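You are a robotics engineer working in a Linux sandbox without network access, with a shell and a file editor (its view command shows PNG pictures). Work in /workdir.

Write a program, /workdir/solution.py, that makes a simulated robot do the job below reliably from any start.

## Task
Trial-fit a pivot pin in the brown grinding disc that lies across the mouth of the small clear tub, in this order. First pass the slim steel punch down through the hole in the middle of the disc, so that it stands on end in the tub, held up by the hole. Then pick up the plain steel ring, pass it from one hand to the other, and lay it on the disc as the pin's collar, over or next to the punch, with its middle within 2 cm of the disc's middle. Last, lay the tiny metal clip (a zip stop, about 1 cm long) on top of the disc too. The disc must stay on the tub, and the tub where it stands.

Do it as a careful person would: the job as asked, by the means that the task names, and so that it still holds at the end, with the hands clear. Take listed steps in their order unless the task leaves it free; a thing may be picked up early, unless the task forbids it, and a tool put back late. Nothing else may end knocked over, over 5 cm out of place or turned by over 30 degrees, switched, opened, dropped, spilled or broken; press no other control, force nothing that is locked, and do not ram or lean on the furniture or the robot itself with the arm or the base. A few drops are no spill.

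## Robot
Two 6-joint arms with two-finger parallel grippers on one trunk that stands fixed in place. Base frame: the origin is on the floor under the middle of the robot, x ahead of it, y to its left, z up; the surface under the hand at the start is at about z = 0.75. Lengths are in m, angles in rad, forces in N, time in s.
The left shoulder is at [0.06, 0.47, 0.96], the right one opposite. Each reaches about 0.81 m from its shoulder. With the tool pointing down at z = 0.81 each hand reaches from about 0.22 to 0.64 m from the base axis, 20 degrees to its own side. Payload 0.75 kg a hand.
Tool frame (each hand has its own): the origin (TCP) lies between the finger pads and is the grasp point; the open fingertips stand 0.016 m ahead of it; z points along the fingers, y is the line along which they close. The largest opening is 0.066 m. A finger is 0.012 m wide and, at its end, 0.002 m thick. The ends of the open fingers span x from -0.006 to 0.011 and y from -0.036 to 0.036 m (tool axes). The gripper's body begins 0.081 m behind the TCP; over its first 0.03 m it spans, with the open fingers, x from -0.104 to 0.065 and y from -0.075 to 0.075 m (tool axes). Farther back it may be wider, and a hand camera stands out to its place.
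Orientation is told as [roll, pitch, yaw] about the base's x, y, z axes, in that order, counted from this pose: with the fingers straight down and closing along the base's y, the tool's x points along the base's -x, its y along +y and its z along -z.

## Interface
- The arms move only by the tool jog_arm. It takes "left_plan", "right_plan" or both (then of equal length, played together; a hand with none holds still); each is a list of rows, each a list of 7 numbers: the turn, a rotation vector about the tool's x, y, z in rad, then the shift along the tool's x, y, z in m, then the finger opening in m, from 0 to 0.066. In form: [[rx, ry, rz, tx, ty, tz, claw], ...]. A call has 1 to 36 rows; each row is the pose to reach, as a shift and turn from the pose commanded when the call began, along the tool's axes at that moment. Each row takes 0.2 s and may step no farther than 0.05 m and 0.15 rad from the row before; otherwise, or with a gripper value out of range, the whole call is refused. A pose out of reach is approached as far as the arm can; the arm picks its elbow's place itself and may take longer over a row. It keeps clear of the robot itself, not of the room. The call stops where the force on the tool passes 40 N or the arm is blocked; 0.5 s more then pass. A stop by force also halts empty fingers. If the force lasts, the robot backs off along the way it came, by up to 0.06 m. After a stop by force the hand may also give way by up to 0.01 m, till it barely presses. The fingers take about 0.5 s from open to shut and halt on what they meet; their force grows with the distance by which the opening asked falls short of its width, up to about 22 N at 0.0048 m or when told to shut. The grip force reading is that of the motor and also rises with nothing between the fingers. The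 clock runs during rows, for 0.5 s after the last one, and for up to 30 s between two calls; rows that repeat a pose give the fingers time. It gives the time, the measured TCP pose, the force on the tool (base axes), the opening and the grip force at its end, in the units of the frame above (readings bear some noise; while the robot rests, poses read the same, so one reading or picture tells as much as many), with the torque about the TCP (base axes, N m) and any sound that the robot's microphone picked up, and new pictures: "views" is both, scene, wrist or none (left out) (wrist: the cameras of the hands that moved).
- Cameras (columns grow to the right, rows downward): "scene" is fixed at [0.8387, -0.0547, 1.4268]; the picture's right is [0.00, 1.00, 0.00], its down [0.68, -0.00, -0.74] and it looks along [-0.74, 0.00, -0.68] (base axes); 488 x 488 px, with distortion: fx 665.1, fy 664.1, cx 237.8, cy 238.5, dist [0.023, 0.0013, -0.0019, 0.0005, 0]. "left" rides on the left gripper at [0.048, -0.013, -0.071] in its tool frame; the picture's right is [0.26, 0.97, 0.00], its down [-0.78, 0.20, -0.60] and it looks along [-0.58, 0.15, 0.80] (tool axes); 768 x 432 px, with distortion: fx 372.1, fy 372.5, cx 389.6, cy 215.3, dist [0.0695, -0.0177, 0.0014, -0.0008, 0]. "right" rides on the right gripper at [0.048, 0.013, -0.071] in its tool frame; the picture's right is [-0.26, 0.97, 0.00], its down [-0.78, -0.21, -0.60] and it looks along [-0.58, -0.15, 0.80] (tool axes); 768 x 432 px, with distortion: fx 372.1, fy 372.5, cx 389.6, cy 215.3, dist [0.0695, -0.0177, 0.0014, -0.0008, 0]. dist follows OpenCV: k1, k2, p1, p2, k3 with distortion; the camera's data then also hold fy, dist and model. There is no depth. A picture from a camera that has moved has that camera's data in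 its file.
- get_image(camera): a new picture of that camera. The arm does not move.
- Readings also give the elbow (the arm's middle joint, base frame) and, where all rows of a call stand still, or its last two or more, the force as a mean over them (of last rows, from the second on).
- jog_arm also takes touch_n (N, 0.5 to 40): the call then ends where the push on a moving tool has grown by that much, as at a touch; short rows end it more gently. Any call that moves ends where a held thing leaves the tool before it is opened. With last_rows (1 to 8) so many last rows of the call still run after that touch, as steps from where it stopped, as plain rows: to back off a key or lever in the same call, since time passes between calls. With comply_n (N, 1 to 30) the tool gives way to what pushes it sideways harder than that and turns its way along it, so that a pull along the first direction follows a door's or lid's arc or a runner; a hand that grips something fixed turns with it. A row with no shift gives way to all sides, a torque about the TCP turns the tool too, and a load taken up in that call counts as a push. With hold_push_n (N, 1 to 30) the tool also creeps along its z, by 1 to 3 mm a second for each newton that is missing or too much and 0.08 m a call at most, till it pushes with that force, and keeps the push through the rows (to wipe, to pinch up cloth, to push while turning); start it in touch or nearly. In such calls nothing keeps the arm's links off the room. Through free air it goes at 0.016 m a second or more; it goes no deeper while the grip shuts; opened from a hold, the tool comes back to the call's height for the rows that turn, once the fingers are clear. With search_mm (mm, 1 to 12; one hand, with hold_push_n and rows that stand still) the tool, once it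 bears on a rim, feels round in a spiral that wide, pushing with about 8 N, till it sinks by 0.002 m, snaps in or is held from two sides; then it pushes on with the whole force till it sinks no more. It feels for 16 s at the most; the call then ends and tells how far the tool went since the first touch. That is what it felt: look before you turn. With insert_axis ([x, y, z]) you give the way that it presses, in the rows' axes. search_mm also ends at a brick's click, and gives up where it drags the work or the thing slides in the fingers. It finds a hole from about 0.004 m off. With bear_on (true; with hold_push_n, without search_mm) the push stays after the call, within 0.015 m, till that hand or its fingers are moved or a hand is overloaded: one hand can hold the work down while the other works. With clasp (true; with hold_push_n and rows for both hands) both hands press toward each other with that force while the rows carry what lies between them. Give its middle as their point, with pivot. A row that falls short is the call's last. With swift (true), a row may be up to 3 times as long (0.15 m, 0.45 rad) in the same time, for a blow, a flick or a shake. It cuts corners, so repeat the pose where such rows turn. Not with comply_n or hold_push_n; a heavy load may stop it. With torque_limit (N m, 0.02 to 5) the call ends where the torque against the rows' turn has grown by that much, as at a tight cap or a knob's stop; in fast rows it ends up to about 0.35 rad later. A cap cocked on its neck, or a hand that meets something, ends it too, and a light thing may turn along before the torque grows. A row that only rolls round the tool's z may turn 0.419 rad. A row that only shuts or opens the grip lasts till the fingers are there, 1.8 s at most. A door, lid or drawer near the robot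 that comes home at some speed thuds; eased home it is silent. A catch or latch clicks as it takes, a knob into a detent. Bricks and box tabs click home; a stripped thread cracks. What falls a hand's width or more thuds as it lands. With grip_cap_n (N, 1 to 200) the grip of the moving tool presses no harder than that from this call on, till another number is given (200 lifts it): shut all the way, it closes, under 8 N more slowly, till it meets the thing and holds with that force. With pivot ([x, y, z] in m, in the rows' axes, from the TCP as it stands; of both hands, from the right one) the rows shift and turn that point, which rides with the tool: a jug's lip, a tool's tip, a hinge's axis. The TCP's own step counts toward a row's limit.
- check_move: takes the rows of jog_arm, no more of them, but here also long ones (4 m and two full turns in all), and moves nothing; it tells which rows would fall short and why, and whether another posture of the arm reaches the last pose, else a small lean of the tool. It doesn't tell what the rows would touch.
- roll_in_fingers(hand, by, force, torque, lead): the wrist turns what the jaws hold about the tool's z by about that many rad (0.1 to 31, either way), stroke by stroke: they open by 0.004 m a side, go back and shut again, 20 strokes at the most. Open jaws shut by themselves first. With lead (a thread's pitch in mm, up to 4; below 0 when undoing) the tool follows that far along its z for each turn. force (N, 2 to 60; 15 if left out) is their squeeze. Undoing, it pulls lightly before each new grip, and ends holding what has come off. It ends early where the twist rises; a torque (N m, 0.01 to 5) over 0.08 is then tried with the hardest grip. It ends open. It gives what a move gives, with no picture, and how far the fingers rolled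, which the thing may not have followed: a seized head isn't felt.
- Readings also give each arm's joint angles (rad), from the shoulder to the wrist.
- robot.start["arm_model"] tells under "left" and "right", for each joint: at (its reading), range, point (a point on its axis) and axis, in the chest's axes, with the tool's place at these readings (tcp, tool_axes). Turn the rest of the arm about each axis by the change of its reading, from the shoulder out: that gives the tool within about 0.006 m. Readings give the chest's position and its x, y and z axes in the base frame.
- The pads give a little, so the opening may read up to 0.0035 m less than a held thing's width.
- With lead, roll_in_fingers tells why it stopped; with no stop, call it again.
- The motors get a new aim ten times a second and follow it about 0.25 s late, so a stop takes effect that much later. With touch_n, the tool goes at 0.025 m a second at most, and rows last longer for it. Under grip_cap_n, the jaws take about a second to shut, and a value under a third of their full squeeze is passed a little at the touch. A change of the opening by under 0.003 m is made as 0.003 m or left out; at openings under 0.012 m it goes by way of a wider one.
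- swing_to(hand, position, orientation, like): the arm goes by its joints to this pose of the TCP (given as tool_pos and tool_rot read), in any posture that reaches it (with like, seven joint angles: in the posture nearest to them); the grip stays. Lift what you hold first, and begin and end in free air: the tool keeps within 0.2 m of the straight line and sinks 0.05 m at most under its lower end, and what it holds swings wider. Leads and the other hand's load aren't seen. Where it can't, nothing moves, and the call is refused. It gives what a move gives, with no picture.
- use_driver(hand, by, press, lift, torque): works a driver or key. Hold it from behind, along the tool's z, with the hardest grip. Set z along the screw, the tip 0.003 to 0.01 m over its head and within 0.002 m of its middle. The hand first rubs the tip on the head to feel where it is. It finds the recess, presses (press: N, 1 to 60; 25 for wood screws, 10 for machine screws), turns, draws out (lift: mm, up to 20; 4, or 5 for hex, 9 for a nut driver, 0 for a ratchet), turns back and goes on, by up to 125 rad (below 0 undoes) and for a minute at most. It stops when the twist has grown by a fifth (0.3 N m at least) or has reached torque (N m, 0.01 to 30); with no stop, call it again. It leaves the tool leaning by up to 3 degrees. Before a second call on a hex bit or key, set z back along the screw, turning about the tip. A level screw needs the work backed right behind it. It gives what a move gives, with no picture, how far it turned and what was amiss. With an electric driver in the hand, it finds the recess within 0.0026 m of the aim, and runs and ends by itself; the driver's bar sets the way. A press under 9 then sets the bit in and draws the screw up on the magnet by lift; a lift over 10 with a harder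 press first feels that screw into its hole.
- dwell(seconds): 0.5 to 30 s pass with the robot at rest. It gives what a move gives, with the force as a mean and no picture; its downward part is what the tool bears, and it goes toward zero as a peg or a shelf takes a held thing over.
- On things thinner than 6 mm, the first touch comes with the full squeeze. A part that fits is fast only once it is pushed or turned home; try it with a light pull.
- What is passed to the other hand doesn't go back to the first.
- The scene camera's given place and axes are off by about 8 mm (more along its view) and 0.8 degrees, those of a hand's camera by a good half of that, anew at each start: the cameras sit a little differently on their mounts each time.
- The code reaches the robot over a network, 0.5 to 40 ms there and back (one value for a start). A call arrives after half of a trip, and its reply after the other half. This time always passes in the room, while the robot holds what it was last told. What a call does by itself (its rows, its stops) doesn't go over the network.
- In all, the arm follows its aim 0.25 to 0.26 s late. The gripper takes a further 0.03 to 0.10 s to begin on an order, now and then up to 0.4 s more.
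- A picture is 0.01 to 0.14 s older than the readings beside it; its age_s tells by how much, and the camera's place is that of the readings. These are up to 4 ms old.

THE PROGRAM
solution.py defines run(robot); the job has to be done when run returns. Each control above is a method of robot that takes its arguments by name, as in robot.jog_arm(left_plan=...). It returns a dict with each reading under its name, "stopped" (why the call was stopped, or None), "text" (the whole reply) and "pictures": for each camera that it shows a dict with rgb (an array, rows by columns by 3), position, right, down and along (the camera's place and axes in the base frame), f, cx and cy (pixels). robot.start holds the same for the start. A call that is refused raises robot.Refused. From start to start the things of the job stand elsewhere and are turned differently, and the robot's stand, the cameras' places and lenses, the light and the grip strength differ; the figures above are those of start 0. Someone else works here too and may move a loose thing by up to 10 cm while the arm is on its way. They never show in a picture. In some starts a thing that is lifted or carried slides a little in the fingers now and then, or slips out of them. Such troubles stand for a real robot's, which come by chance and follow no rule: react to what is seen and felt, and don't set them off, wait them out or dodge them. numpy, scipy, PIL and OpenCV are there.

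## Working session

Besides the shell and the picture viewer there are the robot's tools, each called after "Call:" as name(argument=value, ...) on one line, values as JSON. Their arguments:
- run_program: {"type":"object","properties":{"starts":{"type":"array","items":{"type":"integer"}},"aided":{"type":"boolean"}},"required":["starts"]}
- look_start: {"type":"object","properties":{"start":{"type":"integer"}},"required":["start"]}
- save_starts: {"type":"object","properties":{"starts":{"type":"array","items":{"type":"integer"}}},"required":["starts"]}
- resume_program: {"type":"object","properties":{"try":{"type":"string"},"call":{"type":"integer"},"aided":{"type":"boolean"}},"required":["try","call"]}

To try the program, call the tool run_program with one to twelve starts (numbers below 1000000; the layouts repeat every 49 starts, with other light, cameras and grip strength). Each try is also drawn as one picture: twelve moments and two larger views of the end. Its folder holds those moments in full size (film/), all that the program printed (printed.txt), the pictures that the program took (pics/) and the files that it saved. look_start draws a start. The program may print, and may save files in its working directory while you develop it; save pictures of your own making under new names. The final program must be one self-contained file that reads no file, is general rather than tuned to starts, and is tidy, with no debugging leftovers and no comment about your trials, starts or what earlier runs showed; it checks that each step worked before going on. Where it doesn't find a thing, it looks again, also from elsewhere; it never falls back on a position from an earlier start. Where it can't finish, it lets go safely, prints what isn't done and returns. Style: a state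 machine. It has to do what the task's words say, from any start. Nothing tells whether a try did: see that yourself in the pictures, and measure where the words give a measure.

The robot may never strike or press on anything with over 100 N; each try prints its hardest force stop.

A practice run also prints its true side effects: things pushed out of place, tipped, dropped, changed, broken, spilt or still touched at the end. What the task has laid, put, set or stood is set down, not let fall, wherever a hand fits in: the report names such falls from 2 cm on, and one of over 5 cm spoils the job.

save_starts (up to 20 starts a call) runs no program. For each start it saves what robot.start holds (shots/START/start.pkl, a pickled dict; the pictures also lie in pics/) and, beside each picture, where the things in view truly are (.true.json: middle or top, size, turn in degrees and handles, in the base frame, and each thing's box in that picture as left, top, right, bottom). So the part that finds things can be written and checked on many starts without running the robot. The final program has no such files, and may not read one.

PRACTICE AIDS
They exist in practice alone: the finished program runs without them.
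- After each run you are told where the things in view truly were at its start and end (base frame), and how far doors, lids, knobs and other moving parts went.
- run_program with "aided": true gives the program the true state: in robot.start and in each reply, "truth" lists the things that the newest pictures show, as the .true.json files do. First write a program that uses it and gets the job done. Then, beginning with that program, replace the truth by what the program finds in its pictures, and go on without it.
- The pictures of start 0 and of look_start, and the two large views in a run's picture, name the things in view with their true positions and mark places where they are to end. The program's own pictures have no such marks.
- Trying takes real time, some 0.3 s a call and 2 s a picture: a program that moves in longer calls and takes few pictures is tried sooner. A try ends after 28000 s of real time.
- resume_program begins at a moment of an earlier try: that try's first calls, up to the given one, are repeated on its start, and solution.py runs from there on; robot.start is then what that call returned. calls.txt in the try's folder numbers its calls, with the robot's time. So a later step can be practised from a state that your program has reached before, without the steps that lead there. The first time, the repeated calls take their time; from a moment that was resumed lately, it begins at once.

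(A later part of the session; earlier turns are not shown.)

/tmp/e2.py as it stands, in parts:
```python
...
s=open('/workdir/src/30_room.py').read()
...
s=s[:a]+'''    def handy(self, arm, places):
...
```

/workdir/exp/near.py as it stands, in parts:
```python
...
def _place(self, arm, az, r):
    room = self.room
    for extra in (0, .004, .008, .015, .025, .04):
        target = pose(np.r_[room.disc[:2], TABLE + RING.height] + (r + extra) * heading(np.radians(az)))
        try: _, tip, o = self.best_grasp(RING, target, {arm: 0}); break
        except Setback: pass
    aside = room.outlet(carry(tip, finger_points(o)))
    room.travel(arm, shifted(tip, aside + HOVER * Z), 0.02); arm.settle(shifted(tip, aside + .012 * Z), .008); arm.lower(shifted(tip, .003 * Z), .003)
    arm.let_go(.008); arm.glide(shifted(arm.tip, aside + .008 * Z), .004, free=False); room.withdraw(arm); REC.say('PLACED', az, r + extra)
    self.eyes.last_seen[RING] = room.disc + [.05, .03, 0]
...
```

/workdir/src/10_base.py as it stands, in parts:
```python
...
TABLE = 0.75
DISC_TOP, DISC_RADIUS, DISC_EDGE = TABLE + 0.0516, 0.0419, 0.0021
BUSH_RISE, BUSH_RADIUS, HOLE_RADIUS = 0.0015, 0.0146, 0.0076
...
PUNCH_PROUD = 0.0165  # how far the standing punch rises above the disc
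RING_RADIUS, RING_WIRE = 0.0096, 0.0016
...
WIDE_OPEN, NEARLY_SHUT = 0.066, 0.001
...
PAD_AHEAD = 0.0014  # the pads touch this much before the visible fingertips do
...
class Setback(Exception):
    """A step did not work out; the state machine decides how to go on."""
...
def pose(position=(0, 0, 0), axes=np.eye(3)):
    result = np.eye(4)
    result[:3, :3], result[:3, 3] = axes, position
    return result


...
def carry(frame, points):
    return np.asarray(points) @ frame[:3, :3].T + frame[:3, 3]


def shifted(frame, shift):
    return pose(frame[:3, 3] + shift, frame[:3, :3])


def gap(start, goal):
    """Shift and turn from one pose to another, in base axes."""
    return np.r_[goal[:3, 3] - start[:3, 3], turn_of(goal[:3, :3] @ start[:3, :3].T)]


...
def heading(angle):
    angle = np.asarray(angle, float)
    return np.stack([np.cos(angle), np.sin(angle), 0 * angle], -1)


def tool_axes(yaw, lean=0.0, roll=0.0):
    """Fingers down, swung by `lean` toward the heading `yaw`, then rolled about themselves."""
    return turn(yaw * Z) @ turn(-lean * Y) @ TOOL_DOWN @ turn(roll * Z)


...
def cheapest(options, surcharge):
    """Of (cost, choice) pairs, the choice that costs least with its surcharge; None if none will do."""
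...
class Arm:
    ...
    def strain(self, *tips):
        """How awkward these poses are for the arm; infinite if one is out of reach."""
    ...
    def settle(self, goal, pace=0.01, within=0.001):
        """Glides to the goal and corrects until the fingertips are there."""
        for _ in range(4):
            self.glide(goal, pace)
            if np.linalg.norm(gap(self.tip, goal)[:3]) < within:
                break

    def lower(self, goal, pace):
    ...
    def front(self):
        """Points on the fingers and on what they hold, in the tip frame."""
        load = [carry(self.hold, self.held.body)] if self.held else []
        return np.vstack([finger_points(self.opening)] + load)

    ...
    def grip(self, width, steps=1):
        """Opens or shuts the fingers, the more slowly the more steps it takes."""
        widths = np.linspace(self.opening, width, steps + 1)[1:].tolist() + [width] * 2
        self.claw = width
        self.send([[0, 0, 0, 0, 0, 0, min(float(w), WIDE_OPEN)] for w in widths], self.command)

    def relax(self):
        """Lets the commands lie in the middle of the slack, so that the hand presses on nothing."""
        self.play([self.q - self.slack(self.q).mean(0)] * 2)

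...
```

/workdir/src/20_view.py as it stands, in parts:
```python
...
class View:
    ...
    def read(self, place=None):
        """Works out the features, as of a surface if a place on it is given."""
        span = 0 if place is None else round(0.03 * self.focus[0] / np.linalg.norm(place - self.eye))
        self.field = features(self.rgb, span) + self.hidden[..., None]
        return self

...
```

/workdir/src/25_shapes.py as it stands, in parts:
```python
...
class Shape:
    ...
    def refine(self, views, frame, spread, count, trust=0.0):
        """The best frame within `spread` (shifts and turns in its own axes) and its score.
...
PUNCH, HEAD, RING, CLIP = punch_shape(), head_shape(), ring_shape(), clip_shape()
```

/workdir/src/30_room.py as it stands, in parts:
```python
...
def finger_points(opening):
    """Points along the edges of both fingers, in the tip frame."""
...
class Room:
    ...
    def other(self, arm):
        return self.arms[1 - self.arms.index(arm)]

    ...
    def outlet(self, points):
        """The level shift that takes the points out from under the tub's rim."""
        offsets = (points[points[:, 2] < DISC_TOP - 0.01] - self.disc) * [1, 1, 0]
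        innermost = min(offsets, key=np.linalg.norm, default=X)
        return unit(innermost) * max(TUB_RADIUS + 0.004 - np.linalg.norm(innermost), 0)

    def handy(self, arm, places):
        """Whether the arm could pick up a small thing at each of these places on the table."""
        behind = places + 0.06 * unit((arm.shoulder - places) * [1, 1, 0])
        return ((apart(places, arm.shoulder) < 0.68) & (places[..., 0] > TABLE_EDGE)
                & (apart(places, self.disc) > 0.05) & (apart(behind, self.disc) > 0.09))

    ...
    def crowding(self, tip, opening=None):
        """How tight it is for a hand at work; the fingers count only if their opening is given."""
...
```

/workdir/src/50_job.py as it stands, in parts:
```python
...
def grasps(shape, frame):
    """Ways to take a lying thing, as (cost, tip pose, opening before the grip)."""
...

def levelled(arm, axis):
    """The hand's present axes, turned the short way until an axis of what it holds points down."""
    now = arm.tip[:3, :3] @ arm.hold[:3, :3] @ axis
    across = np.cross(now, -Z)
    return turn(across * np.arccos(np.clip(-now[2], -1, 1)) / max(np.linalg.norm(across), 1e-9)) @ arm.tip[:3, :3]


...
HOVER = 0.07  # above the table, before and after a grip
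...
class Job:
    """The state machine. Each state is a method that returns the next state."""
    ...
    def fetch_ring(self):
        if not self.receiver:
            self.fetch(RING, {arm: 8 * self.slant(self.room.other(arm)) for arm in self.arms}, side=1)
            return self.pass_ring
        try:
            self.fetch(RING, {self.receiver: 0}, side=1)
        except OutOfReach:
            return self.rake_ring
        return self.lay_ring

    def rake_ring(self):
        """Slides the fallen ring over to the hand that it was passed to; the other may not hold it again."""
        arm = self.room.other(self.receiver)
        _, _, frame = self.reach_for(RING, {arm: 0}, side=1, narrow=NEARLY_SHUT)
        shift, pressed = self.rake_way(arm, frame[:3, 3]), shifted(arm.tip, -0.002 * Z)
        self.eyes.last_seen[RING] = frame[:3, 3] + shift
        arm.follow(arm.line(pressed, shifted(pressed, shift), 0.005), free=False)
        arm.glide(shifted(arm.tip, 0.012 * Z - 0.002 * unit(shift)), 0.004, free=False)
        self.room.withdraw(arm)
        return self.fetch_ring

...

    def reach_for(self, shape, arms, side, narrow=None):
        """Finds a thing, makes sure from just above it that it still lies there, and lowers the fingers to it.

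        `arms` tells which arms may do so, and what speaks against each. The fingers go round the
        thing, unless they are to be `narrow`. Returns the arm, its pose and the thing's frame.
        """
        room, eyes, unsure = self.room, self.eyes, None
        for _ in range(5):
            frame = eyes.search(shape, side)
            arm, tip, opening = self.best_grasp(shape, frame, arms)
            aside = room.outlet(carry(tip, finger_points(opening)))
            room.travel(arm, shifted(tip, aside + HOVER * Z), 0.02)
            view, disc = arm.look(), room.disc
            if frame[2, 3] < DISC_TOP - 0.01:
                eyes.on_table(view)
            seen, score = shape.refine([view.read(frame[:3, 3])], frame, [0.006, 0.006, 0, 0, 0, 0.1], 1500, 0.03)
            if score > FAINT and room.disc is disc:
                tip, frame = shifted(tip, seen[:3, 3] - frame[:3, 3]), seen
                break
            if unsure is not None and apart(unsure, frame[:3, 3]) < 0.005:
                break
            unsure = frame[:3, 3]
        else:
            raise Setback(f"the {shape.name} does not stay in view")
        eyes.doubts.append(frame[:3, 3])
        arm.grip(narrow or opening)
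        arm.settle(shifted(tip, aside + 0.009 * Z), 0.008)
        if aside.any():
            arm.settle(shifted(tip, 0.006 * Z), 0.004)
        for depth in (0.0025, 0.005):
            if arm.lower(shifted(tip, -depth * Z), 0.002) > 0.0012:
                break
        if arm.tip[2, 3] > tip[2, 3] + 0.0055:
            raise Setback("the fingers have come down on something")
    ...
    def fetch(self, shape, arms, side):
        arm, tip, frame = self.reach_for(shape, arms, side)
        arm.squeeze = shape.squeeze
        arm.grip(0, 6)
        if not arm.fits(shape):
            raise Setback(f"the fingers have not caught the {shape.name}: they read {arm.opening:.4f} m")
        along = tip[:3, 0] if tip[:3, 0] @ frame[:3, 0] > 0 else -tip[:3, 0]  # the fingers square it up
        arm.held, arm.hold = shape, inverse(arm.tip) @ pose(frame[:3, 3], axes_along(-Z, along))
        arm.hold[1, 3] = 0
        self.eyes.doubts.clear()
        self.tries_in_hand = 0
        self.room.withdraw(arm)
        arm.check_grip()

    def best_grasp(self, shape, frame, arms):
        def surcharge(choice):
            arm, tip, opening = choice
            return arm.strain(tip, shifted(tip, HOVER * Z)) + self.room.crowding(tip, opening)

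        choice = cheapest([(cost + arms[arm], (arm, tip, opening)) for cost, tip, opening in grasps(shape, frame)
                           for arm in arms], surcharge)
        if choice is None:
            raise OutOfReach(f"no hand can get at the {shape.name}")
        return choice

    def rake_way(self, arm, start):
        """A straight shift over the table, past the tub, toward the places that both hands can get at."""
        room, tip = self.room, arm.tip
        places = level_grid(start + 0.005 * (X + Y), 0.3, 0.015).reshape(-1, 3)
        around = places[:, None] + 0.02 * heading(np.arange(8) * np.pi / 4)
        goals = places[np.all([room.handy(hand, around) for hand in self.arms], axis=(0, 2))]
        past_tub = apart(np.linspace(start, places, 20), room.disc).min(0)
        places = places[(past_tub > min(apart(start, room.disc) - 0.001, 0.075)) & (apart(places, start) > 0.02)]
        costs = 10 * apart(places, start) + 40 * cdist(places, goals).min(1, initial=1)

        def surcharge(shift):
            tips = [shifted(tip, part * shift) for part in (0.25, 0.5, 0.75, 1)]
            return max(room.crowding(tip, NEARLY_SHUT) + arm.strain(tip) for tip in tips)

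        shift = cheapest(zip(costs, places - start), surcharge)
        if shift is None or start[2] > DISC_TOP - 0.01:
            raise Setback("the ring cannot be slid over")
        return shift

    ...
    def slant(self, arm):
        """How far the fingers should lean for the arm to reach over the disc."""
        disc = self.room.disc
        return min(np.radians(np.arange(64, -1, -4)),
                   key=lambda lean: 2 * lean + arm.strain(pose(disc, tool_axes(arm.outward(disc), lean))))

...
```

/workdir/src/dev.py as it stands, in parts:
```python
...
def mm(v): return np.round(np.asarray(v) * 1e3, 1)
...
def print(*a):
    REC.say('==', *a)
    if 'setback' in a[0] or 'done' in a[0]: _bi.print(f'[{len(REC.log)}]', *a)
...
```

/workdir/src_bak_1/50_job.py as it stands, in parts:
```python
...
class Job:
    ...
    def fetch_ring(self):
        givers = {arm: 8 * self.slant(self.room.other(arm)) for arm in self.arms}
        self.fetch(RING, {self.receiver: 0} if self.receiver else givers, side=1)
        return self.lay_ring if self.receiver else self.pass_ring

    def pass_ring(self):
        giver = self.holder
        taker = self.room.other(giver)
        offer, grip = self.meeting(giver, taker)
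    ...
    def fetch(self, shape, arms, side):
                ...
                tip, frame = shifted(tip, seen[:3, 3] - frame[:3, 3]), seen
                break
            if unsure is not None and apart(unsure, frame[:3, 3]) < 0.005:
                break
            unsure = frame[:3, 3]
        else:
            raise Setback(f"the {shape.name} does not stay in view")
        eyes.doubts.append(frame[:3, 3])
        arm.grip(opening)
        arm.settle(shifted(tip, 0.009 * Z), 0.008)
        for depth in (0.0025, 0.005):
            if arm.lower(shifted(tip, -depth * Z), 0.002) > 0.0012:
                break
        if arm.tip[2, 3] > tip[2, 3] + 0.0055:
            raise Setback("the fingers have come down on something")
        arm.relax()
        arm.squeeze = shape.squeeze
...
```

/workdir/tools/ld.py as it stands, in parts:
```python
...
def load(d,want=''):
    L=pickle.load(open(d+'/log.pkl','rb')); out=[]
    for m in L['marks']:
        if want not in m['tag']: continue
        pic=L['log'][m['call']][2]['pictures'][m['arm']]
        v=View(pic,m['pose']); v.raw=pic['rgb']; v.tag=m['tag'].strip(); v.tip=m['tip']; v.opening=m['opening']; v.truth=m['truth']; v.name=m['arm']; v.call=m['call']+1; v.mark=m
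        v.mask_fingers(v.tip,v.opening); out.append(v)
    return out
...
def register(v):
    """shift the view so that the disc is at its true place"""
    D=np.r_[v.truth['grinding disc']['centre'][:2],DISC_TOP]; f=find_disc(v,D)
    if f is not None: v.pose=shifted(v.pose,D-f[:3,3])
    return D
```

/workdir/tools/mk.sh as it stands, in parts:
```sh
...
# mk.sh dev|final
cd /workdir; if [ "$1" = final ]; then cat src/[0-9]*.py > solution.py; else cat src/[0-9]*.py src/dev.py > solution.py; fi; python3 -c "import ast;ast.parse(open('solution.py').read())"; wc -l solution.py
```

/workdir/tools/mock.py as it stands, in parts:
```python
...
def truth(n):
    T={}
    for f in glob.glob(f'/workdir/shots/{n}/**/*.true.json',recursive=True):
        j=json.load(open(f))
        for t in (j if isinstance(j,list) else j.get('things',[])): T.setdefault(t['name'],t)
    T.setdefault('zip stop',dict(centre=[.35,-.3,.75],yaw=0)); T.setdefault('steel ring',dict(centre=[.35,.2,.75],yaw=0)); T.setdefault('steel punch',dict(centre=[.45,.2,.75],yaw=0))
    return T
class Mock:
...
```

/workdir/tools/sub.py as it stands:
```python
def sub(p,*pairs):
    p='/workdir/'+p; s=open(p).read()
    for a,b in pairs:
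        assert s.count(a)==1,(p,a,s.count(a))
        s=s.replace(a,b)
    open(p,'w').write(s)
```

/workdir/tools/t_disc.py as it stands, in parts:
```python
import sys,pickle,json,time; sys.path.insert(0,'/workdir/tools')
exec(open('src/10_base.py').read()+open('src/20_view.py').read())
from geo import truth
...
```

Call:
run_program(starts=[0,2,3,12], aided=true)

```text
start 0: the program ran to its end; ended at 785 s after 274 calls; force stops 0; side effects: none; picture: runs/027_start0/film.png
truly, at the start (base frame, m): steel punch middle [0.304, 0.108, 0.754], turned 30.0 degrees; small lidded tub middle [0.383, -0.06, 0.774], turned -90.0 degrees; steel ring middle [0.415, 0.11, 0.752], turned -171.0 degrees; grinding disc middle [0.383, -0.06, 0.8], turned -90.0 degrees; zip stop middle [0.414, -0.269, 0.751], turned 134.0 degrees; lid middle [0.453, -0.48, 0.847], turned -90.0 degrees; left lid clip middle [0.613, -0.338, 0.798], turned to -0.0 degrees (shut 0.0, open 100.0); parts jar middle [0.453, -0.48, 0.797], turned -90.0 degrees; lid middle [0.303, -0.47, 0.758], turned -90.0 degrees; lid middle [0.613, -0.425, 0.809], turned -90.0 degrees; clip-lid box middle [0.613, -0.425, 0.78], turned -90.0 degrees
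truly, at the end (base frame, m): steel punch middle [0.381, -0.057, 0.786], turned -34.0 degrees; small lidded tub middle [0.379, -0.057, 0.774], turned -93.0 degrees; steel ring middle [0.384, -0.06, 0.804], turned 173.0 degrees; grinding disc middle [0.379, -0.057, 0.8], turned -93.0 degrees; zip stop middle [0.414, -0.269, 0.751], turned 134.0 degrees; lid middle [0.453, -0.48, 0.847], turned -90.0 degrees; lid middle [0.303, -0.47, 0.758], turned -90.0 degrees; parts jar middle [0.453, -0.48, 0.797], turned -90.0 degrees; lid middle [0.613, -0.425, 0.809], turned -90.0 degrees; left lid clip middle [0.613, -0.338, 0.798], turned to -0.0 degrees (shut 0.0, open 100.0); right lid clip middle [0.613, -0.512, 0.798], turned to -0.0 degrees (shut 0.0, open 100.0); clip-lid box middle [0.613, -0.425, 0.78], turned -90.0 degrees
truly, parts that move: left lid clip turns from 0 (shut) to 100 (open) degrees: -0 at the start, -0 to -0 on the way, -0 at the end; right lid clip turns from 0 (shut) to 100 (open) degrees: -0 at the start, -0 to -0 on the way, -0 at the end
[274] not done: clip
calls 274 looks 70 time 785.0 cpu 71

start 2: the program ran to its end; ended at 979 s after 297 calls; force stops 0; side effects: none; picture: runs/027_start2/film.png
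truly, at the start (base frame, m): steel punch middle [0.437, 0.186, 0.754], turned 81.0 degrees; small lidded tub middle [0.499, -0.06, 0.774], turned -90.0 degrees; steel ring middle [0.598, 0.246, 0.752], turned -72.0 degrees; grinding disc middle [0.499, -0.06, 0.8], turned -90.0 degrees; zip stop middle [0.508, -0.221, 0.751], turned -122.0 degrees; lid middle [0.419, -0.47, 0.758], turned -90.0 degrees
truly, at the end (base frame, m): steel punch middle [0.498, -0.059, 0.786], turned 117.0 degrees; small lidded tub middle [0.499, -0.06, 0.774], turned -90.0 degrees; steel ring middle [0.523, -0.006, 0.752], turned 52.0 degrees; grinding disc middle [0.499, -0.06, 0.8], turned -90.0 degrees; zip stop middle [0.508, -0.221, 0.751], turned -122.0 degrees; lid middle [0.419, -0.47, 0.758], turned -90.0 degrees; lid middle [0.569, -0.48, 0.847], turned -90.0 degrees; parts jar middle [0.569, -0.48, 0.797], turned -90.0 degrees
truly, parts that move: left lid clip turns from 0 (shut) to 100 (open) degrees: -0 at the start, -0 to -0 on the way, -0 at the end
[148] setback: no hand can get at the ring
[187] setback: no hand can get at the ring
[228] setback: no hand can get at the ring
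[268] setback: no hand can get at the ring
[297] not done: ring, clip
calls 297 looks 93 time 978.9 cpu 89

start 3: the program ran to its end; ended at 548 s after 187 calls; force stops 1, the hardest at 40 N; side effects: none; picture: runs/027_start3/film.png
truly, at the start (base frame, m): steel punch middle [0.423, 0.138, 0.754], turned -73.0 degrees; small lidded tub middle [0.374, -0.06, 0.774], turned -90.0 degrees; steel ring middle [0.505, 0.193, 0.752], turned -34.0 degrees; grinding disc middle [0.374, -0.06, 0.8], turned -90.0 degrees; zip stop middle [0.513, -0.294, 0.751], turned -63.0 degrees; left lid clip middle [0.604, -0.338, 0.798], turned to -0.0 degrees (shut 0.0, open 100.0); lid middle [0.444, -0.48, 0.847], turned -90.0 degrees; lid middle [0.294, -0.47, 0.758], turned -90.0 degrees; parts jar middle [0.444, -0.48, 0.797], turned -90.0 degrees; lid middle [0.604, -0.425, 0.809], turned -90.0 degrees
truly, at the end (base frame, m): steel punch middle [0.381, -0.079, 0.786], turned 122.0 degrees; small lidded tub middle [0.382, -0.08, 0.774], turned -92.0 degrees; steel ring middle [0.379, -0.076, 0.804], turned -118.0 degrees; grinding disc middle [0.382, -0.08, 0.8], turned -92.0 degrees; zip stop middle [0.513, -0.294, 0.751], turned -63.0 degrees; lid middle [0.444, -0.48, 0.847], turned -90.0 degrees; lid middle [0.294, -0.47, 0.758], turned -90.0 degrees; parts jar middle [0.444, -0.48, 0.797], turned -90.0 degrees; lid middle [0.604, -0.425, 0.809], turned -90.0 degrees; left lid clip middle [0.604, -0.338, 0.798], turned to -0.0 degrees (shut 0.0, open 100.0); clip-lid box middle [0.604, -0.425, 0.78], turned -90.0 degrees; right lid clip middle [0.604, -0.512, 0.798], turned to -0.0 degrees (shut 0.0, open 100.0)
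truly, parts that move: left lid clip turns from 0 (shut) to 100 (open) degrees: -0 at the start, -0 to -0 on the way, -0 at the end; right lid clip turns from 0 (shut) to 100 (open) degrees: -0 at the start, -0 to -0 on the way, -0 at the end
[106] setback: the left arm was stopped: stopped in row 17 (left hand): the force on the tool passed its limit at 40 N (the readings are from after the stop); the commanded pose is now the measured one
[187] not done: clip
calls 187 looks 45 time 547.7 cpu 50

start 12: the program ran to its end; ended at 606 s after 223 calls; force stops 0; side effects: none; picture: runs/027_start12/film.png
truly, at the start (base frame, m): steel punch middle [0.416, 0.164, 0.754], turned -97.0 degrees; small lidded tub middle [0.41, -0.092, 0.774], turned -90.0 degrees; steel ring middle [0.466, 0.071, 0.752], turned 38.0 degrees; grinding disc middle [0.41, -0.092, 0.8], turned -90.0 degrees; zip stop middle [0.35, -0.249, 0.751], turned -162.0 degrees; lid middle [0.48, -0.512, 0.847], turned -90.0 degrees; lid middle [0.33, -0.502, 0.758], turned -90.0 degrees; left lid clip middle [0.64, -0.37, 0.798], turned to -0.0 degrees (shut 0.0, open 100.0); parts jar middle [0.48, -0.512, 0.797], turned -90.0 degrees
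truly, at the end (base frame, m): steel punch middle [0.414, -0.094, 0.786], turned 71.0 degrees; small lidded tub middle [0.413, -0.097, 0.774], turned -89.0 degrees; steel ring middle [0.415, -0.09, 0.804], turned 167.0 degrees; grinding disc middle [0.414, -0.095, 0.8], turned -89.0 degrees; zip stop middle [0.35, -0.249, 0.751], turned -162.0 degrees; lid middle [0.48, -0.512, 0.847], turned -90.0 degrees; lid middle [0.33, -0.502, 0.758], turned -90.0 degrees; parts jar middle [0.48, -0.512, 0.797], turned -90.0 degrees; lid middle [0.64, -0.457, 0.809], turned -90.0 degrees; left lid clip middle [0.64, -0.37, 0.798], turned to -0.0 degrees (shut 0.0, open 100.0); clip-lid box middle [0.64, -0.457, 0.78], turned -90.0 degrees; right lid clip middle [0.64, -0.544, 0.798], turned to -0.0 degrees (shut 0.0, open 100.0)
truly, parts that move: left lid clip turns from 0 (shut) to 100 (open) degrees: -0 at the start, -0 to -0 on the way, -0 at the end; right lid clip turns from 0 (shut) to 100 (open) degrees: -0 at the start, -0 to -0 on the way, -0 at the end
[180] setback: the right arm was stopped: stopped in row 19 (right hand): the held thing left the tool; the commanded pose is now the measured one
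[208] setback: the right arm was stopped: stopped in row 6 (right hand): the held thing left the tool; the commanded pose is now the measured one
[223] not done: clip
calls 223 looks 59 time 605.6 cpu 50
```

```bash
cd /workdir && for s in 0 2; do echo "--- $s"; awk '/fetch ring/{f=1} f' runs/027_start$s/trace.txt | grep -E "==|TRUTH|PLACED|grasp|confirm|cands|lower" | cut -c1-170 | head -48; done; echo --- 3;  awk '$1>=96 && $1<=112' runs/027_start3/trace.txt | cut -c1-190
```

```text
--- 0
 89   238 == fetch ring
 92   249   cands ring [460. 180.] ['0.88*', '0.12', '0.09', '0.06']
 96   260   confirm ring [409.4 107.8] (array([411.6, 109.3, 751.6]), 'yaw -3') err [-3.4 -0.7 -0.4] true yaw -171.0
 96   260   grasp left z [ 0.  0. -1.] x [-1.  0.  0.] open 0.038 strain 0.00 crowd 0.00
104   274   lower left [-1.3  0.6  2.9] [ 0.   0.  -0.1] [4.0, -4.3, 13.2]
106   278 TRUTH steel ring [0.415, 0.11, 0.752] -> [0.415, 0.112, 0.752] -172.0 0
107   282 == pass ring
107   282   grasp left z [ 0.11 -0.58 -0.81] x [ 0.16 -0.79  0.59] open 0.038 strain 0.18 crowd 1.07
109   291 TRUTH steel ring [0.368, 0.002, 0.823] -> [0.368, 0.004, 0.765] -78.0 36
111   295 TRUTH steel punch [0.384, -0.058, 0.786] -> [0.385, -0.06, 0.786] -7.0 92
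111   295 TRUTH steel ring [0.368, 0.004, 0.765] -> [0.368, -0.013, 0.756] -78.0 26
111   295   lower left [1.4 2.6 0.4] [0.4 0.1 0.1] [-9.3, 13.1, 8.1]
112   296 TRUTH steel ring [0.368, -0.013, 0.756] -> [0.369, -0.012, 0.752] -77.0 0
116   304 PLACED 110 0.048
116   304 == inspect
126   336 == fetch ring
134   365   cands ring [440. -20.] ['0.16', '0.13', '0.12', '0.08']
138   381   cands ring [360.   0.] ['0.59*', '0.10', '0.10', '0.04']
144   402   confirm ring [362.1 -12.9] (array([365.3, -12.5, 751.6]), 'yaw -4') err [-3.7 -0.5 -0.4] true yaw -77.0
144   402 == rake ring
152   431   cands ring [360.   0.] ['0.67*', '0.11', '0.10', '0.09']
158   452   confirm ring [362.6 -13.5] (array([365.8, -12.6, 751.6]), 'yaw -5') err [-3.2 -0.6 -0.4] true yaw -77.0
158   452   grasp left z [ 0.1  -0.52 -0.85] x [ 0.17 -0.83  0.53] open 0.038 strain 0.12 crowd 0.50
166   481   lower left [ 0.8 -2.3  3.9] [-0.3  0.1  0.2] [-9.5, 13.7, 10.8]
168   487 TRUTH steel ring [0.369, -0.012, 0.752] -> [0.345, 0.074, 0.752] -82.0 0
171   494 == fetch ring
173   499   cands ring [340.  80.] ['0.82*', '0.13', '0.11', '0.09']
177   510   confirm ring [337.6  73.1] (array([340.1,  76.1, 751.6]), 'yaw 176') err [-4.9  1.1 -0.4] true yaw -82.0
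177   510   grasp right z [ 0.24  0.24 -0.94] x [-0.66 -0.66 -0.34] open 0.038 strain 0.08 crowd 0.32
188   538   lower right [0.2 1.5 2.9] [ 0.6 -0.2  0.2] [-8.1, -20.0, 6.3]
190   542 TRUTH steel ring [0.345, 0.075, 0.752] -> [0.346, 0.073, 0.752] -82.0 0
191   546 == lay ring
191   546   grasp right z [-0.29  0.44 -0.85] x [-0.47  0.71  0.53] open 0.038 strain 0.00 crowd 0.87
193   557 TRUTH steel ring [0.419, -0.108, 0.826] -> [0.419, -0.109, 0.769] -171.0 53
194   558 TRUTH steel ring [0.419, -0.109, 0.769] -> [0.42, -0.106, 0.769] -171.0 53
197   562 TRUTH steel punch [0.385, -0.06, 0.786] -> [0.381, -0.058, 0.786] -34.0 90
197   562 TRUTH small lidded tub [0.383, -0.062, 0.774] -> [0.379, -0.057, 0.774] -93.0 0
197   562 TRUTH steel ring [0.419, -0.107, 0.769] -> [0.404, -0.099, 0.758] -176.0 39
197   562 TRUTH grinding disc [0.383, -0.061, 0.8] -> [0.379, -0.057, 0.8] -93.0 0
197   562   lower right [-0.3 -1.4 -2. ] [-0.2 -0.2 -0.1] [8.8, 2.5, 3.2]
198   564 TRUTH steel ring [0.404, -0.099, 0.758] -> [0.405, -0.101, 0.752] -180.0 0
202   572 PLACED 300 0.048
202   572 == inspect
210   596 == fetch ring
216   614   cands ring [440. -20.] ['0.71*', '0.14', '0.13', '0.06']
221   632   confirm ring [ 397.2 -101.8] (array([ 398. , -101.4,  751.6]), 'yaw 2') err [-7.  -0.4 -0.4] true yaw -180.0
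221   632   grasp right z [-0.29  0.44 -0.85] x [-0.47  0.71  0.53] open 0.038 strain 0.00 crowd 0.66
230   661   cands ring [ 400. -120.] ['0.59*', '0.10', '0.08', '0.07']
--- 2
 84   243 == fetch ring
 87   255   cands ring [460. 180.] ['0.44*', '0.18', '0.16', '0.13']
 92   271   confirm ring [593.1 253.6] (array([592.6, 253. , 751.6]), 'yaw 0') err [-5.4  7.  -0.4] true yaw -72.0
 92   271   grasp left z [ 0.19 -0.08 -0.98] x [-0.9   0.37 -0.21] open 0.038 strain 0.01 crowd 0.00
 98   287   lower left [-0.7  0.5  2.3] [ 0.2  0.3 -0.4] [-13.6, 3.8, 7.3]
101   295 == pass ring
101   295   grasp left z [ 0.11 -0.58 -0.81] x [ 0.16 -0.79  0.59] open 0.038 strain 0.10 crowd 0.62
103   306 TRUTH steel ring [0.522, 0.009, 0.824] -> [0.522, 0.009, 0.766] 42.0 48
104   308 TRUTH steel ring [0.522, 0.009, 0.766] -> [0.522, -0.004, 0.756] 49.0 28
104   308   lower left [ 0.6  0.3 -0.1] [-0.2 -0.1  0.1] [-17.6, 14.6, 6.4]
105   309 TRUTH steel ring [0.522, -0.004, 0.756] -> [0.523, -0.006, 0.752] 52.0 0
108   316 PLACED 70 0.063
108   316 == inspect
118   348 == fetch ring
128   392   cands ring [560.   0.] ['0.92*', '0.14', '0.12', '0.10']
133   404   confirm ring [519.5   1.1] (array([520.5,  -0.6, 751.6]), 'yaw 2') err [-2.5  5.4 -0.4] true yaw 52.0
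133   404 == rake ring
143   444   cands ring [520.  20.] ['0.66*', '0.19', '0.16', '0.11']
148   458   confirm ring [520.4   0.5] (array([520.5,  -0.5, 751.6]), 'yaw 5') err [-2.5  5.5 -0.4] true yaw 52.0
148   458 == setback: no hand can get at the ring
148   458 == recover
149   460 == inspect
159   494 == fetch ring
166   519   cands ring [520.  20.] ['0.94*', '0.21', '0.17', '0.16']
171   533   confirm ring [520.3   0.5] (array([520.7,  -0.7, 751.6]), 'yaw 175') err [-2.3  5.3 -0.4] true yaw 52.0
171   533 == rake ring
182   582   cands ring [520.  20.] ['0.84*', '0.18', '0.17', '0.16']
187   595   confirm ring [520.    0.4] (array([520.8,  -0.3, 751.6]), 'yaw -180') err [-2.2  5.7 -0.4] true yaw 52.0
187   595 == setback: no hand can get at the ring
187   595 == recover
188   598 == inspect
199   634 == fetch ring
209   677   cands ring [520.  20.] ['0.84*', '0.16', '0.13', '0.12']
214   690   confirm ring [520.1   0.5] (array([520.4,  -0.2, 751.6]), 'yaw -1') err [-2.6  5.8 -0.4] true yaw 52.0
214   690 == rake ring
223   729   cands ring [520.  20.] ['0.92*', '0.15', '0.14', '0.14']
228   742   confirm ring [520.    0.4] (array([520.7,  -0.6, 751.6]), 'yaw 1') err [-2.3  5.4 -0.4] true yaw 52.0
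228   742 == setback: no hand can get at the ring
228   742 == recover
229   745 == inspect
239   778 == fetch ring
249   818   cands ring [520.  20.] ['0.82*', '0.17', '0.15', '0.03']
254   831   confirm ring [520.    0.6] (array([520.7,  -0.5, 751.6]), 'yaw -3') err [-2.3  5.5 -0.4] true yaw 52.0
254   831 == rake ring
263   870   cands ring [520.  20.] ['0.89*', '0.14', '0.10', '0.09']
268   882   confirm ring [519.6   0.3] (array([520.6,  -0.4, 751.6]), 'yaw -177') err [-2.4  5.6 -0.4] true yaw 52.0
268   882 == setback: no hand can get at the ring
268   882 == recover
--- 3
 96   263   settle left [ 0.1  0.2 -0.3] [-0. -0. -0.] q [0.55 0.82 1.26 0.03 1.04 0.54]
 97   265   lower left [ 1.4 -0.5  2.8] [-0.1 -0.3  0.2] [-2.9, 3.1, 8.3]
 99   269   shut left 21.6 tip [505.  195.1 752.1] drift [ 0.  -0.1  0.2]
100   273   in hand ring [  4.1 -11.5  -0.6] believed [1.2 0.  0.5] open 21.6
100   273 == pass ring
100   273   grasp left z [-0.2  -0.49 -0.85] x [-0.32 -0.78  0.53] open 0.038 strain 0.00 crowd 0.83
101   278   in hand ring [10.7 -0.4  5.3] believed [1.2 0.  0.5] open 21.6
102   281 TRUTH steel punch [0.373, -0.058, 0.786] -> [0.378, -0.067, 0.786] 115.0 94
102   281 TRUTH small lidded tub [0.374, -0.06, 0.774] -> [0.379, -0.069, 0.774] -92.0 1
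102   281 TRUTH steel ring [0.396, -0.017, 0.825] -> [0.402, -0.025, 0.798] 23.0 43
102   281 TRUTH grinding disc [0.374, -0.06, 0.8] -> [0.38, -0.069, 0.8] -92.0 1
102   281   in hand ring [5.8 8.6 1.6] believed [1.2 0.  0.5] open 21.9
103   283 TRUTH steel punch [0.378, -0.067, 0.786] -> [0.379, -0.069, 0.786] 117.0 94
103   283 TRUTH small lidded tub [0.379, -0.069, 0.774] -> [0.38, -0.071, 0.774] -92.0 1
104   285   in hand ring [ 5.2 10.9  0.6] believed [1.2 0.  0.5] open 21.9
105   287 TRUTH steel punch [0.38, -0.069, 0.786] -> [0.381, -0.07, 0.787] 108.0 96
105   287   settle left [  7.4 -10.4  30. ] [-2.9 -1.3  1.2] q [0.77 0.87 1.17 0.7  0.9  1.59]
106   291 TRUTH steel punch [0.381, -0.07, 0.787] -> [0.381, -0.079, 0.786] 122.0 93
106   291 TRUTH small lidded tub [0.381, -0.072, 0.775] -> [0.382, -0.08, 0.774] -92.0 0
106   291 TRUTH steel ring [0.404, -0.027, 0.798] -> [0.404, -0.036, 0.799] 23.0 44
106   291 TRUTH grinding disc [0.382, -0.071, 0.801] -> [0.382, -0.08, 0.8] -92.0 0
106   291   in hand ring [-1.5 15.1 -4. ] believed [1.2 0.  0.5] open 21.6
106   291 == setback: the left arm was stopped: stopped in row 17 (left hand): the force on the tool passed its limit at 40 N (the readings are from after the stop); the commanded pose is no
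106   291 == recover
107   292   shut left 21.6 tip [404.5 -33.1 797.4] drift [0.  0.1 0. ]
109   296 == pass ring
110   306   in hand ring [15.2 -0.1 -8.3] believed [1.2 0.  0.5] open 21.6
```

```bash
cd /workdir && cat > tools/pokemap.py <<'EOF'
import sys
starts=sys.argv[1:]; sys.argv=sys.argv[:1]
exec(open('/workdir/tools/mock.py').read())
P=builtins.print
def pokes(frame):
    for yaw, lean, roll in itertools.product(np.arange(0, 2*np.pi, np.pi/10), np.radians(np.arange(0, 51, 7)), np.arange(0, 2*np.pi, np.pi/4)):
        axes = tool_axes(yaw, lean, roll)
        ends = finger_points(NEARLY_SHUT) @ axes.T
        low = ends[ends[:, 2] < ends[:, 2].min() + 0.003]
        yield 2 * lean, pose(frame[:3, 3] - [*low.mean(0)[:2], RING.height + ends[:, 2].min() - PAD_AHEAD], axes), NEARLY_SHUT
for a in starts:
    M=Mock(int(a),0); job=Job(M); room=job.room; room.disc=room.home=M.disc; room.top=DISC_TOP+PUNCH_PROUD
    azs=(300,330,0,30,60,90)
    P('disc',M.disc); P('az   ',' '.join('%8d'%z for z in azs))
    for r in (.047,.058,.07,.085,.11):
        row=[]
        for az in azs:
            f=pose(np.r_[M.disc[:2],TABLE+RING.height]+r*heading(np.radians(az))); s=''
            for ways in (list(grasps(RING,f)),[(c,t,.001) for c,t,o in grasps(RING,f) if o>.035],list(pokes(f))):
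              for arm in job.arms:
                def sur(c):
                    tip,o=c; cr=room.crowding(tip,o)
                    return cr if cr==np.inf else cr+arm.strain(tip,shifted(tip,HOVER*Z))
                s+=arm.name[0] if any(sur((t,o))<np.inf for c,t,o in ways) else '.'
              s+='|'
            row.append(s[:-1])
        P('%.3f'%r,' '.join(row),flush=True)
EOF
(timeout 570 python3 tools/pokemap.py 0 > /tmp/m1.txt 2>&1 & timeout 570 python3 tools/pokemap.py 2 > /tmp/m2.txt 2>&1; wait; cat /tmp/m1.txt /tmp/m2.txt)
```

```text
disc [ 0.38 -0.06  0.8 ]
az         300      330        0       30       60       90
0.047 .r|..|.r .r|..|.. ..|..|.. ..|..|.. l.|..|l. l.|..|l.
0.058 .r|.r|.r .r|.r|.r ..|..|.r ..|..|l. l.|l.|l. l.|l.|l.
0.070 .r|.r|.r .r|.r|.r ..|.r|.r l.|l.|l. l.|l.|l. l.|l.|lr
0.085 .r|.r|.r .r|.r|.r .r|lr|lr l.|lr|lr l.|l.|l. l.|lr|lr
0.110 .r|.r|.r .r|.r|.r .r|.r|.r lr|lr|lr l.|l.|l. lr|lr|lr
disc [ 0.5  -0.06  0.8 ]
az         300      330        0       30       60       90
0.047 ..|..|.r ..|..|.. ..|..|.. ..|..|.. ..|..|.. l.|..|l.
0.058 .r|.r|.r ..|..|.r ..|..|.. ..|..|.. ..|..|l. l.|l.|l.
0.070 .r|.r|.r ..|.r|.r ..|..|.. ..|..|.. l.|l.|l. l.|l.|l.
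0.085 .r|.r|.r .r|.r|.r ..|..|.. ..|..|l. l.|l.|l. l.|lr|l.
0.110 .r|.r|.r .r|.r|.r ..|..|.. ..|..|l. l.|l.|l. l.|l.|l.
```

```bash
cd /workdir && cat > /tmp/e4.py <<'EOF'
exec(open('/workdir/tools/sub.py').read())
sub('src/10_base.py',
('''            if np.linalg.norm(gap(self.tip, goal)[:3]) < within:
                break
''','''            miss = np.linalg.norm(gap(self.tip, goal)[:3])
            if miss > 0.012:
                self.relax()
                raise Setback(f"the {self.name} hand is held up")
            if miss < within:
                break
'''))
sub('src/50_job.py',
('''def levelled(arm, axis):''','''def pokes(shape, frame):
    """Ways to set the shut fingertips into the hole of the lying ring, in the same form."""
    yaws, rolls = np.arange(0, 2 * np.pi, np.pi / 10), np.arange(0, 2 * np.pi, np.pi / 4)
    for lean, yaw, roll in itertools.product(np.radians(np.arange(0, 50, 7)), yaws, rolls):
        axes = tool_axes(yaw, lean, roll)
        points = finger_points(NEARLY_SHUT) @ axes.T
        lowest = points[:, 2].min()
        middle = points[points[:, 2] < lowest + 2 * shape.height].mean(0)
        yield 2 * lean, pose(frame[:3, 3] - [*middle[:2], shape.height + lowest - PAD_AHEAD], axes), NEARLY_SHUT


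def levelled(arm, axis):'''),
('''        if not self.receiver:
            self.fetch(RING, {arm: 8 * self.slant(self.room.other(arm)) for arm in self.arms}, side=1)
            return self.pass_ring
        try:
            self.fetch(RING, {self.receiver: 0}, side=1)
        except OutOfReach:
            return self.rake_ring
        return self.lay_ring
''','''        givers = {arm: 8 * self.slant(self.room.other(arm)) for arm in self.arms}
        try:
            self.fetch(RING, {self.receiver: 0} if self.receiver else givers, side=1)
        except OutOfReach:
            return self.rake_ring
        return self.lay_ring if self.receiver else self.pass_ring
'''),
('''        """Slides the fallen ring over to the hand that it was passed to; the other may not hold it again."""
        arm = self.room.other(self.receiver)
        _, _, frame = self.reach_for(RING, {arm: 0}, side=1, narrow=NEARLY_SHUT)
''','''        """Slides the ring over the table with a fingertip, to where the hand that is to take it can."""
        arm, _, frame = self.reach_for(RING, pokes, {arm: 0 for arm in self.arms}, side=1)
'''),
('''    def reach_for(self, shape, arms, side, narrow=None):
        """Finds a thing, makes sure from just above it that it still lies there, and lowers the fingers to it.

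        `arms` tells which arms may do so, and what speaks against each. The fingers go round the
        thing, unless they are to be `narrow`. Returns the arm, its pose and the thing's frame.
        """
''','''    def reach_for(self, shape, ways, arms, side):
        """Finds a thing, makes sure from just above it that it still lies there, and lowers the fingers to it.

        `arms` tells which arms may do so, and what speaks against each. Returns the arm, its pose
        and the thing's frame.
        """
'''),
("self.best_grasp(shape, frame, arms)","self.best_way(shape, ways(shape, frame), arms)"),
("arm.grip(narrow or opening)","arm.grip(opening)"),
("self.reach_for(shape, arms, side)\n","self.reach_for(shape, grasps, arms, side)\n"),
("    def best_grasp(self, shape, frame, arms):","    def best_way(self, shape, ways, arms):"),
('''        choice = cheapest([(cost + arms[arm], (arm, tip, opening)) for cost, tip, opening in grasps(shape, frame)
                           for arm in arms], surcharge)
''','''        options = [(cost + arms[arm], (arm, tip, opening)) for cost, tip, opening in ways for arm in arms]
        choice = cheapest(options, surcharge)
'''),
('''            return arm.strain(tip, shifted(tip, HOVER * Z)) + self.room.crowding(tip, opening)
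''','''            crowding = self.room.crowding(tip, opening)
            return crowding if crowding == np.inf else crowding + arm.strain(tip, shifted(tip, HOVER * Z))
'''),
('''toward the places that both hands can get at."""''','''toward where the ring can be picked up."""'''),
("[room.handy(hand, around) for hand in self.arms], axis=(0, 2))]","room.handy(arm, around) & room.handy(self.receiver or arm, around), axis=1)]"))
for f in ('src/dev.py','tools/mock.py'):
    s=open('/workdir/'+f).read().replace('best_grasp','best_way'); open('/workdir/'+f,'w').write(s)
s=open('/workdir/exp/near.py').read().replace('self.best_grasp(RING, target,','self.best_way(RING, grasps(RING, target),').replace('room.outlet(carry(tip, finger_points(o)))','1.5 * room.outlet(carry(tip, arm.front()))'); open('/workdir/exp/near.py','w').write(s)
EOF
python3 /tmp/e4.py; grep -n "goals = " src/50_job.py
cat > /tmp/lean.py <<'EOF'
exec(open('/workdir/tools/ld.py').read())
import glob
for d in sorted(glob.glob('/workdir/runs/01[2356]_start*'))+sorted(glob.glob('/workdir/runs/027_start*')):
    if not os.path.exists(d+'/log.pkl'): continue
    try: V=load(d,'study_disc')
    except Exception as e: print(d,e); continue
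    V=[v for v in V if 'line_up' not in v.tag and 'grinding disc' in v.truth and v.pose[2,2]<-.75]
    i=0
    while i+1<len(V):
        a,b=V[i],V[i+1]
        if b.call-a.call>4: i+=1; continue
        i+=2; D=register(a); register(b); vs=[a.read(),b.read()]
        t=b.truth.get('steel ring') or a.truth.get('steel ring')
        f1,s1=RING.refine(vs,pose(D+(BUSH_RISE+RING_WIRE)*Z),[0.035,0.035,0.0015,0.15,0.15,0],8000,trust=.01)
        f2,s2=RING.refine(vs,pose(D+.008*Z),[0.014,0.014,0.004,0.9,0.9,0],8000,trust=.01)
        on=t is not None and t['centre'][2]>.8
        if not on or s1<.6 or t.get('tilt',0)>8: print(d[-11:],b.call,'ON ' if on else 'off',(mm(t['centre']-D),t.get('tilt')) if on else '','flat %.2f'%s1,mm(f1[:3,3]-D),'lean %.2f'%s2,mm(f2[:3,3]-D),'%.0f'%np.degrees(np.arccos(abs(f2[2,2]))),flush=True)
EOF
timeout 570 python3 /tmp/lean.py
```

```text
371:        goals = places[np.all(room.handy(arm, around) & room.handy(self.receiver or arm, around), axis=1)]
/012_start2 178 ON  (array([-4. , -4. ,  2.4]), 180) flat 0.48 [-3.5 -3.2  3.4] lean 0.47 [-3.3 -3.7  3.9] 5
/012_start2 215 ON  (array([-4. , -4. ,  2.4]), 180) flat 0.49 [-3.4 -3.4  3.3] lean 0.48 [-3.8 -3.   4.1] 3
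/012_start3 139 ON  (array([1. , 4. , 2.4]), 180) flat 0.49 [0.8 3.6 3.4] lean 0.54 [1.  3.3 5.1] 14
/012_start3 171 ON  (array([1. , 4. , 2.4]), 180) flat 0.49 [1.  3.6 2.5] lean 0.47 [0.9 3.5 4.4] 9
/012_start5 143 ON  (array([4. , 1. , 2.4]), 180) flat 0.51 [3.5 1.2 2.5] lean 0.48 [3.1 1.3 4.9] 16
/012_start5 177 ON  (array([4. , 1. , 2.4]), 180) flat 0.50 [3.7 1.  2.4] lean 0.48 [3.6 0.9 4.4] 14
/012_start6 146 ON  (array([1. , 3. , 2.4]), 180) flat 0.47 [0.9 2.5 2.7] lean 0.45 [0.1 4.  7.9] 20
/012_start6 183 ON  (array([1. , 3. , 2.4]), 180) flat 0.46 [0.8 2.4 2.7] lean 0.44 [0.1 3.6 5.1] 9
/012_start7 157 ON  (array([-6. , -3. ,  2.4]), 180) flat 0.48 [-5.5 -2.9  3.3] lean 0.48 [-5.3 -3.2  4.5] 14
/012_start7 190 ON  (array([-6. , -3. ,  2.4]), 180) flat 0.49 [-5.4 -2.8  3.1] lean 0.48 [-5.4 -3.3  4.6] 15
013_start17 171 ON  (array([-5. ,  4. ,  2.4]), 180) flat 0.47 [-4.3  2.7  3.4] lean 0.46 [-4.3  2.8  4.9] 15
013_start17 207 ON  (array([-5. ,  4. ,  2.4]), 180) flat 0.49 [-4.5  2.7  3.4] lean 0.47 [-4.7  2.4  4.5] 2
/013_start4 183 ON  (array([1. , 3. , 2.4]), 180) flat 0.49 [1.7 3.  3. ] lean 0.51 [1.3 2.7 5.2] 15
/013_start4 217 ON  (array([1. , 3. , 2.4]), 180) flat 0.48 [1.3 2.9 3.3] lean 0.48 [1.2 3.  4.6] 14
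015_start16 146 ON  (array([6. , 2. , 2.4]), 180) flat 0.50 [5.7 1.6 3.4] lean 0.49 [5.8 1.2 4.9] 7
015_start16 191 ON  (array([6. , 2. , 2.4]), 180) flat 0.51 [5.5 1.5 3.6] lean 0.50 [5.6 1.7 3.3] 4
/015_start4 150 ON  (array([4. , 4. , 2.4]), 180) flat 0.51 [3.2 4.2 3.6] lean 0.50 [3.1 4.2 4.3] 2
/015_start4 189 ON  (array([4. , 4. , 2.4]), 180) flat 0.50 [3.1 4.2 3.7] lean 0.49 [2.9 4.3 4.6] 1
/016_start0 154 ON  (array([ 2. , -6. ,  2.4]), 180) flat 0.51 [ 1.5 -4.7  3.1] lean 0.47 [ 0.9 -5.   4.6] 9
/016_start0 188 ON  (array([ 2. , -6. ,  2.4]), 180) flat 0.49 [ 1.3 -4.6  3.2] lean 0.46 [ 0.6 -5.   4.9] 3
/016_start1 170 ON  (array([-24. ,  -3. ,   2.4]), 180) flat 0.68 [-24.   -2.8   3.7] lean 0.23 [ 0.9 -0.6  9.3] 41
/016_start1 174 ON  (array([-24. ,  -3. ,   2.4]), 180) flat 0.66 [-24.1  -2.6   3.7] lean 0.21 [-1.5  2.6  6.6] 26
/016_start1 201 ON  (array([-1. , -6. ,  9.4]), 127) flat 0.35 [ 3.1 -3.9  3.4] lean 0.54 [-1.1 -4.8  9.8] 54
/016_start1 205 ON  (array([-1. , -6. ,  9.4]), 127) flat 0.28 [ 2.3 -4.2  4.1] lean 0.50 [-1.  -5.1 10.8] 51
016_start10 189 ON  (array([1. , 4. , 2.4]), 180) flat 0.51 [0.8 3.5 3.2] lean 0.52 [0.7 3.6 4.5] 12
016_start10 218 ON  (array([1. , 4. , 2.4]), 180) flat 0.50 [0.7 3.7 2.8] lean 0.48 [1.2 3.7 4.3] 15
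016_start10 250 ON  (array([1. , 4. , 2.4]), 180) flat 0.53 [1.  3.6 3.2] lean 0.54 [0.8 3.5 4.7] 13
016_start11 155 ON  (array([-1. , -4. ,  2.4]), 180) flat 0.49 [-0.7 -3.5  2.1] lean 0.49 [-0.7 -3.1  4.9] 17
016_start11 189 ON  (array([-1. , -4. ,  2.4]), 180) flat 0.47 [-0.7 -3.1  2.8] lean 0.46 [ 1.  -3.6  7.1] 21
016_start12 144 ON  (array([0. , 2. , 2.4]), 180) flat 0.47 [-0.5  2.4  2.1] lean 0.48 [-0.9  1.3  6.6] 31
016_start12 185 ON  (array([0. , 2. , 2.4]), 180) flat 0.46 [-0.1  1.8  3.3] lean 0.48 [-0.5  1.8  5.3] 17
/016_start2 124 off  flat 0.18 [-4.5 -0.5  3.7] lean 0.22 [-4.8 -1.   9.5] 18
/016_start2 188 off  flat 0.23 [-0.4 -4.1  3.2] lean 0.22 [-4.2 -4.8  8.6] 45
/016_start8 114 off  flat 0.21 [-0.3 -0.   2.3] lean 0.26 [-5.3 -3.1  6.9] 44
/016_start8 131 off  flat 0.18 [-0.2  0.1  2.3] lean 0.23 [ 0.3 -2.9  6.2] 29
/016_start8 149 off  flat 0.19 [ 3.3 -1.   2.6] lean 0.22 [-8.3 -2.5  9.1] 25
/016_start9 189 ON  (array([0. , 6. , 2.4]), 180) flat 0.49 [-0.4  5.5  3.6] lean 0.49 [-0.4  5.5  4.1] 3
/016_start9 239 ON  (array([0. , 6. , 2.4]), 180) flat 0.51 [-0.4  5.5  3.5] lean 0.51 [-0.4  5.4  3.9] 4
/027_start0 126 off  flat 0.23 [0.1 0.  2.1] lean 0.22 [1.4 1.7 6.9] 38
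/027_start0 132 off  flat 0.22 [-0.2  0.3  2.3] lean 0.21 [-0.3  2.5  5.4] 31
/027_start0 148 off  flat 0.21 [-0.   0.   2.5] lean 0.24 [-5.2  0.7  6.5] 32
/027_start0 210 off  flat 0.21 [-0.1 -0.   2.1] lean 0.22 [-4.9  0.6  6.9] 31
/027_start0 214 off  flat 0.22 [-0.1  0.   2.1] lean 0.24 [-5.8  2.4  7.8] 44
/027_start0 228 off  flat 0.19 [-2.4 -2.6  2.9] lean 0.20 [0.9 4.7 5.4] 28
/027_start0 273 ON  (array([ 5. , -3. ,  2.4]), 0) flat 0.47 [ 4.2 -2.5  3.5] lean 0.48 [ 4.3 -2.5  4.2] 10
027_start12 125 off  flat 0.22 [ 0.  -0.1  2.4] lean 0.24 [ 1.2 -5.4  8.3] 36
027_start12 129 off  flat 0.23 [ 0.9 -0.2  3.2] lean 0.24 [-2.2  6.2  9.4] 35
027_start12 141 off  flat 0.17 [-3.5 -6.3  3.2] lean 0.21 [-3.3 -4.5  7.4] 32
027_start12 192 ON  (array([ 25. , -25. ,   2.4]), 0) flat 0.58 [ 25.3 -25.1   3.2] lean 0.23 [-1.  -5.4  6.5] 37
027_start12 196 ON  (array([ 25. , -25. ,   2.4]), 0) flat 0.60 [ 25.1 -25.1   3.7] lean 0.21 [ 4.2 -2.1  5.7] 28
027_start12 221 ON  (array([1. , 5. , 2.4]), 0) flat 0.49 [0.9 4.7 3.4] lean 0.50 [0.8 4.7 4.3] 3
/027_start2 118 off  flat 0.26 [-0.  -0.1  1.9] lean 0.24 [ 1.7 -5.5  7.4] 37
/027_start2 124 off  flat 0.21 [3.5 0.8 2.4] lean 0.24 [ 5.4 -5.   8.5] 55
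/027_start2 139 off  flat 0.23 [-0.1  0.   2.1] lean 0.24 [ 3.  -3.6  5.3] 27
/027_start2 159 off  flat 0.22 [0.  0.2 1.9] lean 0.21 [-2.3  1.1  6.7] 35
/027_start2 163 off  flat 0.17 [3.1 1.7 2.5] lean 0.25 [ 7.8 -4.  11.3] 53
/027_start2 178 off  flat 0.23 [ 0.8 -3.9  2.6] lean 0.24 [-5.1  0.6  6.5] 26
/027_start2 199 off  flat 0.22 [ 0.  -0.2  2.4] lean 0.23 [ 1.3 -5.1  8.4] 33
/027_start2 205 off  flat 0.19 [3.8 0.4 2.5] lean 0.27 [-1.3 -9.4  8.7] 53
/027_start2 220 off  flat 0.19 [-0.1  0.   2. ] lean 0.22 [-3.7 -4.1  6.7] 36
/027_start2 239 off  flat 0.24 [-0.1  0.   2.4] lean 0.25 [-0.7  2.6  6.3] 32
/027_start2 245 off  flat 0.21 [3.4 1.2 2.4] lean 0.21 [-2.9 -4.8  5.5] 39
/027_start2 260 off  flat 0.19 [-3.7  1.5  1.8] lean 0.19 [-4.1 -6.4  5.6] 28
/027_start2 279 off  flat 0.25 [-0.1 -0.1  2. ] lean 0.25 [-0.7  2.6  6.2] 33
/027_start2 283 off  flat 0.22 [3.7 0.1 1.9] lean 0.26 [ 5.5 -5.   8.3] 54
/027_start3 142 off  flat 0.24 [-0.2  0.   2.3] lean 0.26 [2.6 0.2 7.5] 31
/027_start3 146 off  flat 0.17 [-3.8  0.8  2.2] lean 0.23 [-4.8 -4.8  6.2] 55
/027_start3 186 ON  (array([-3. ,  4. ,  2.4]), 180) flat 0.48 [-2.8  4.2  3.4] lean 0.49 [-2.8  4.2  4.1] 8
```

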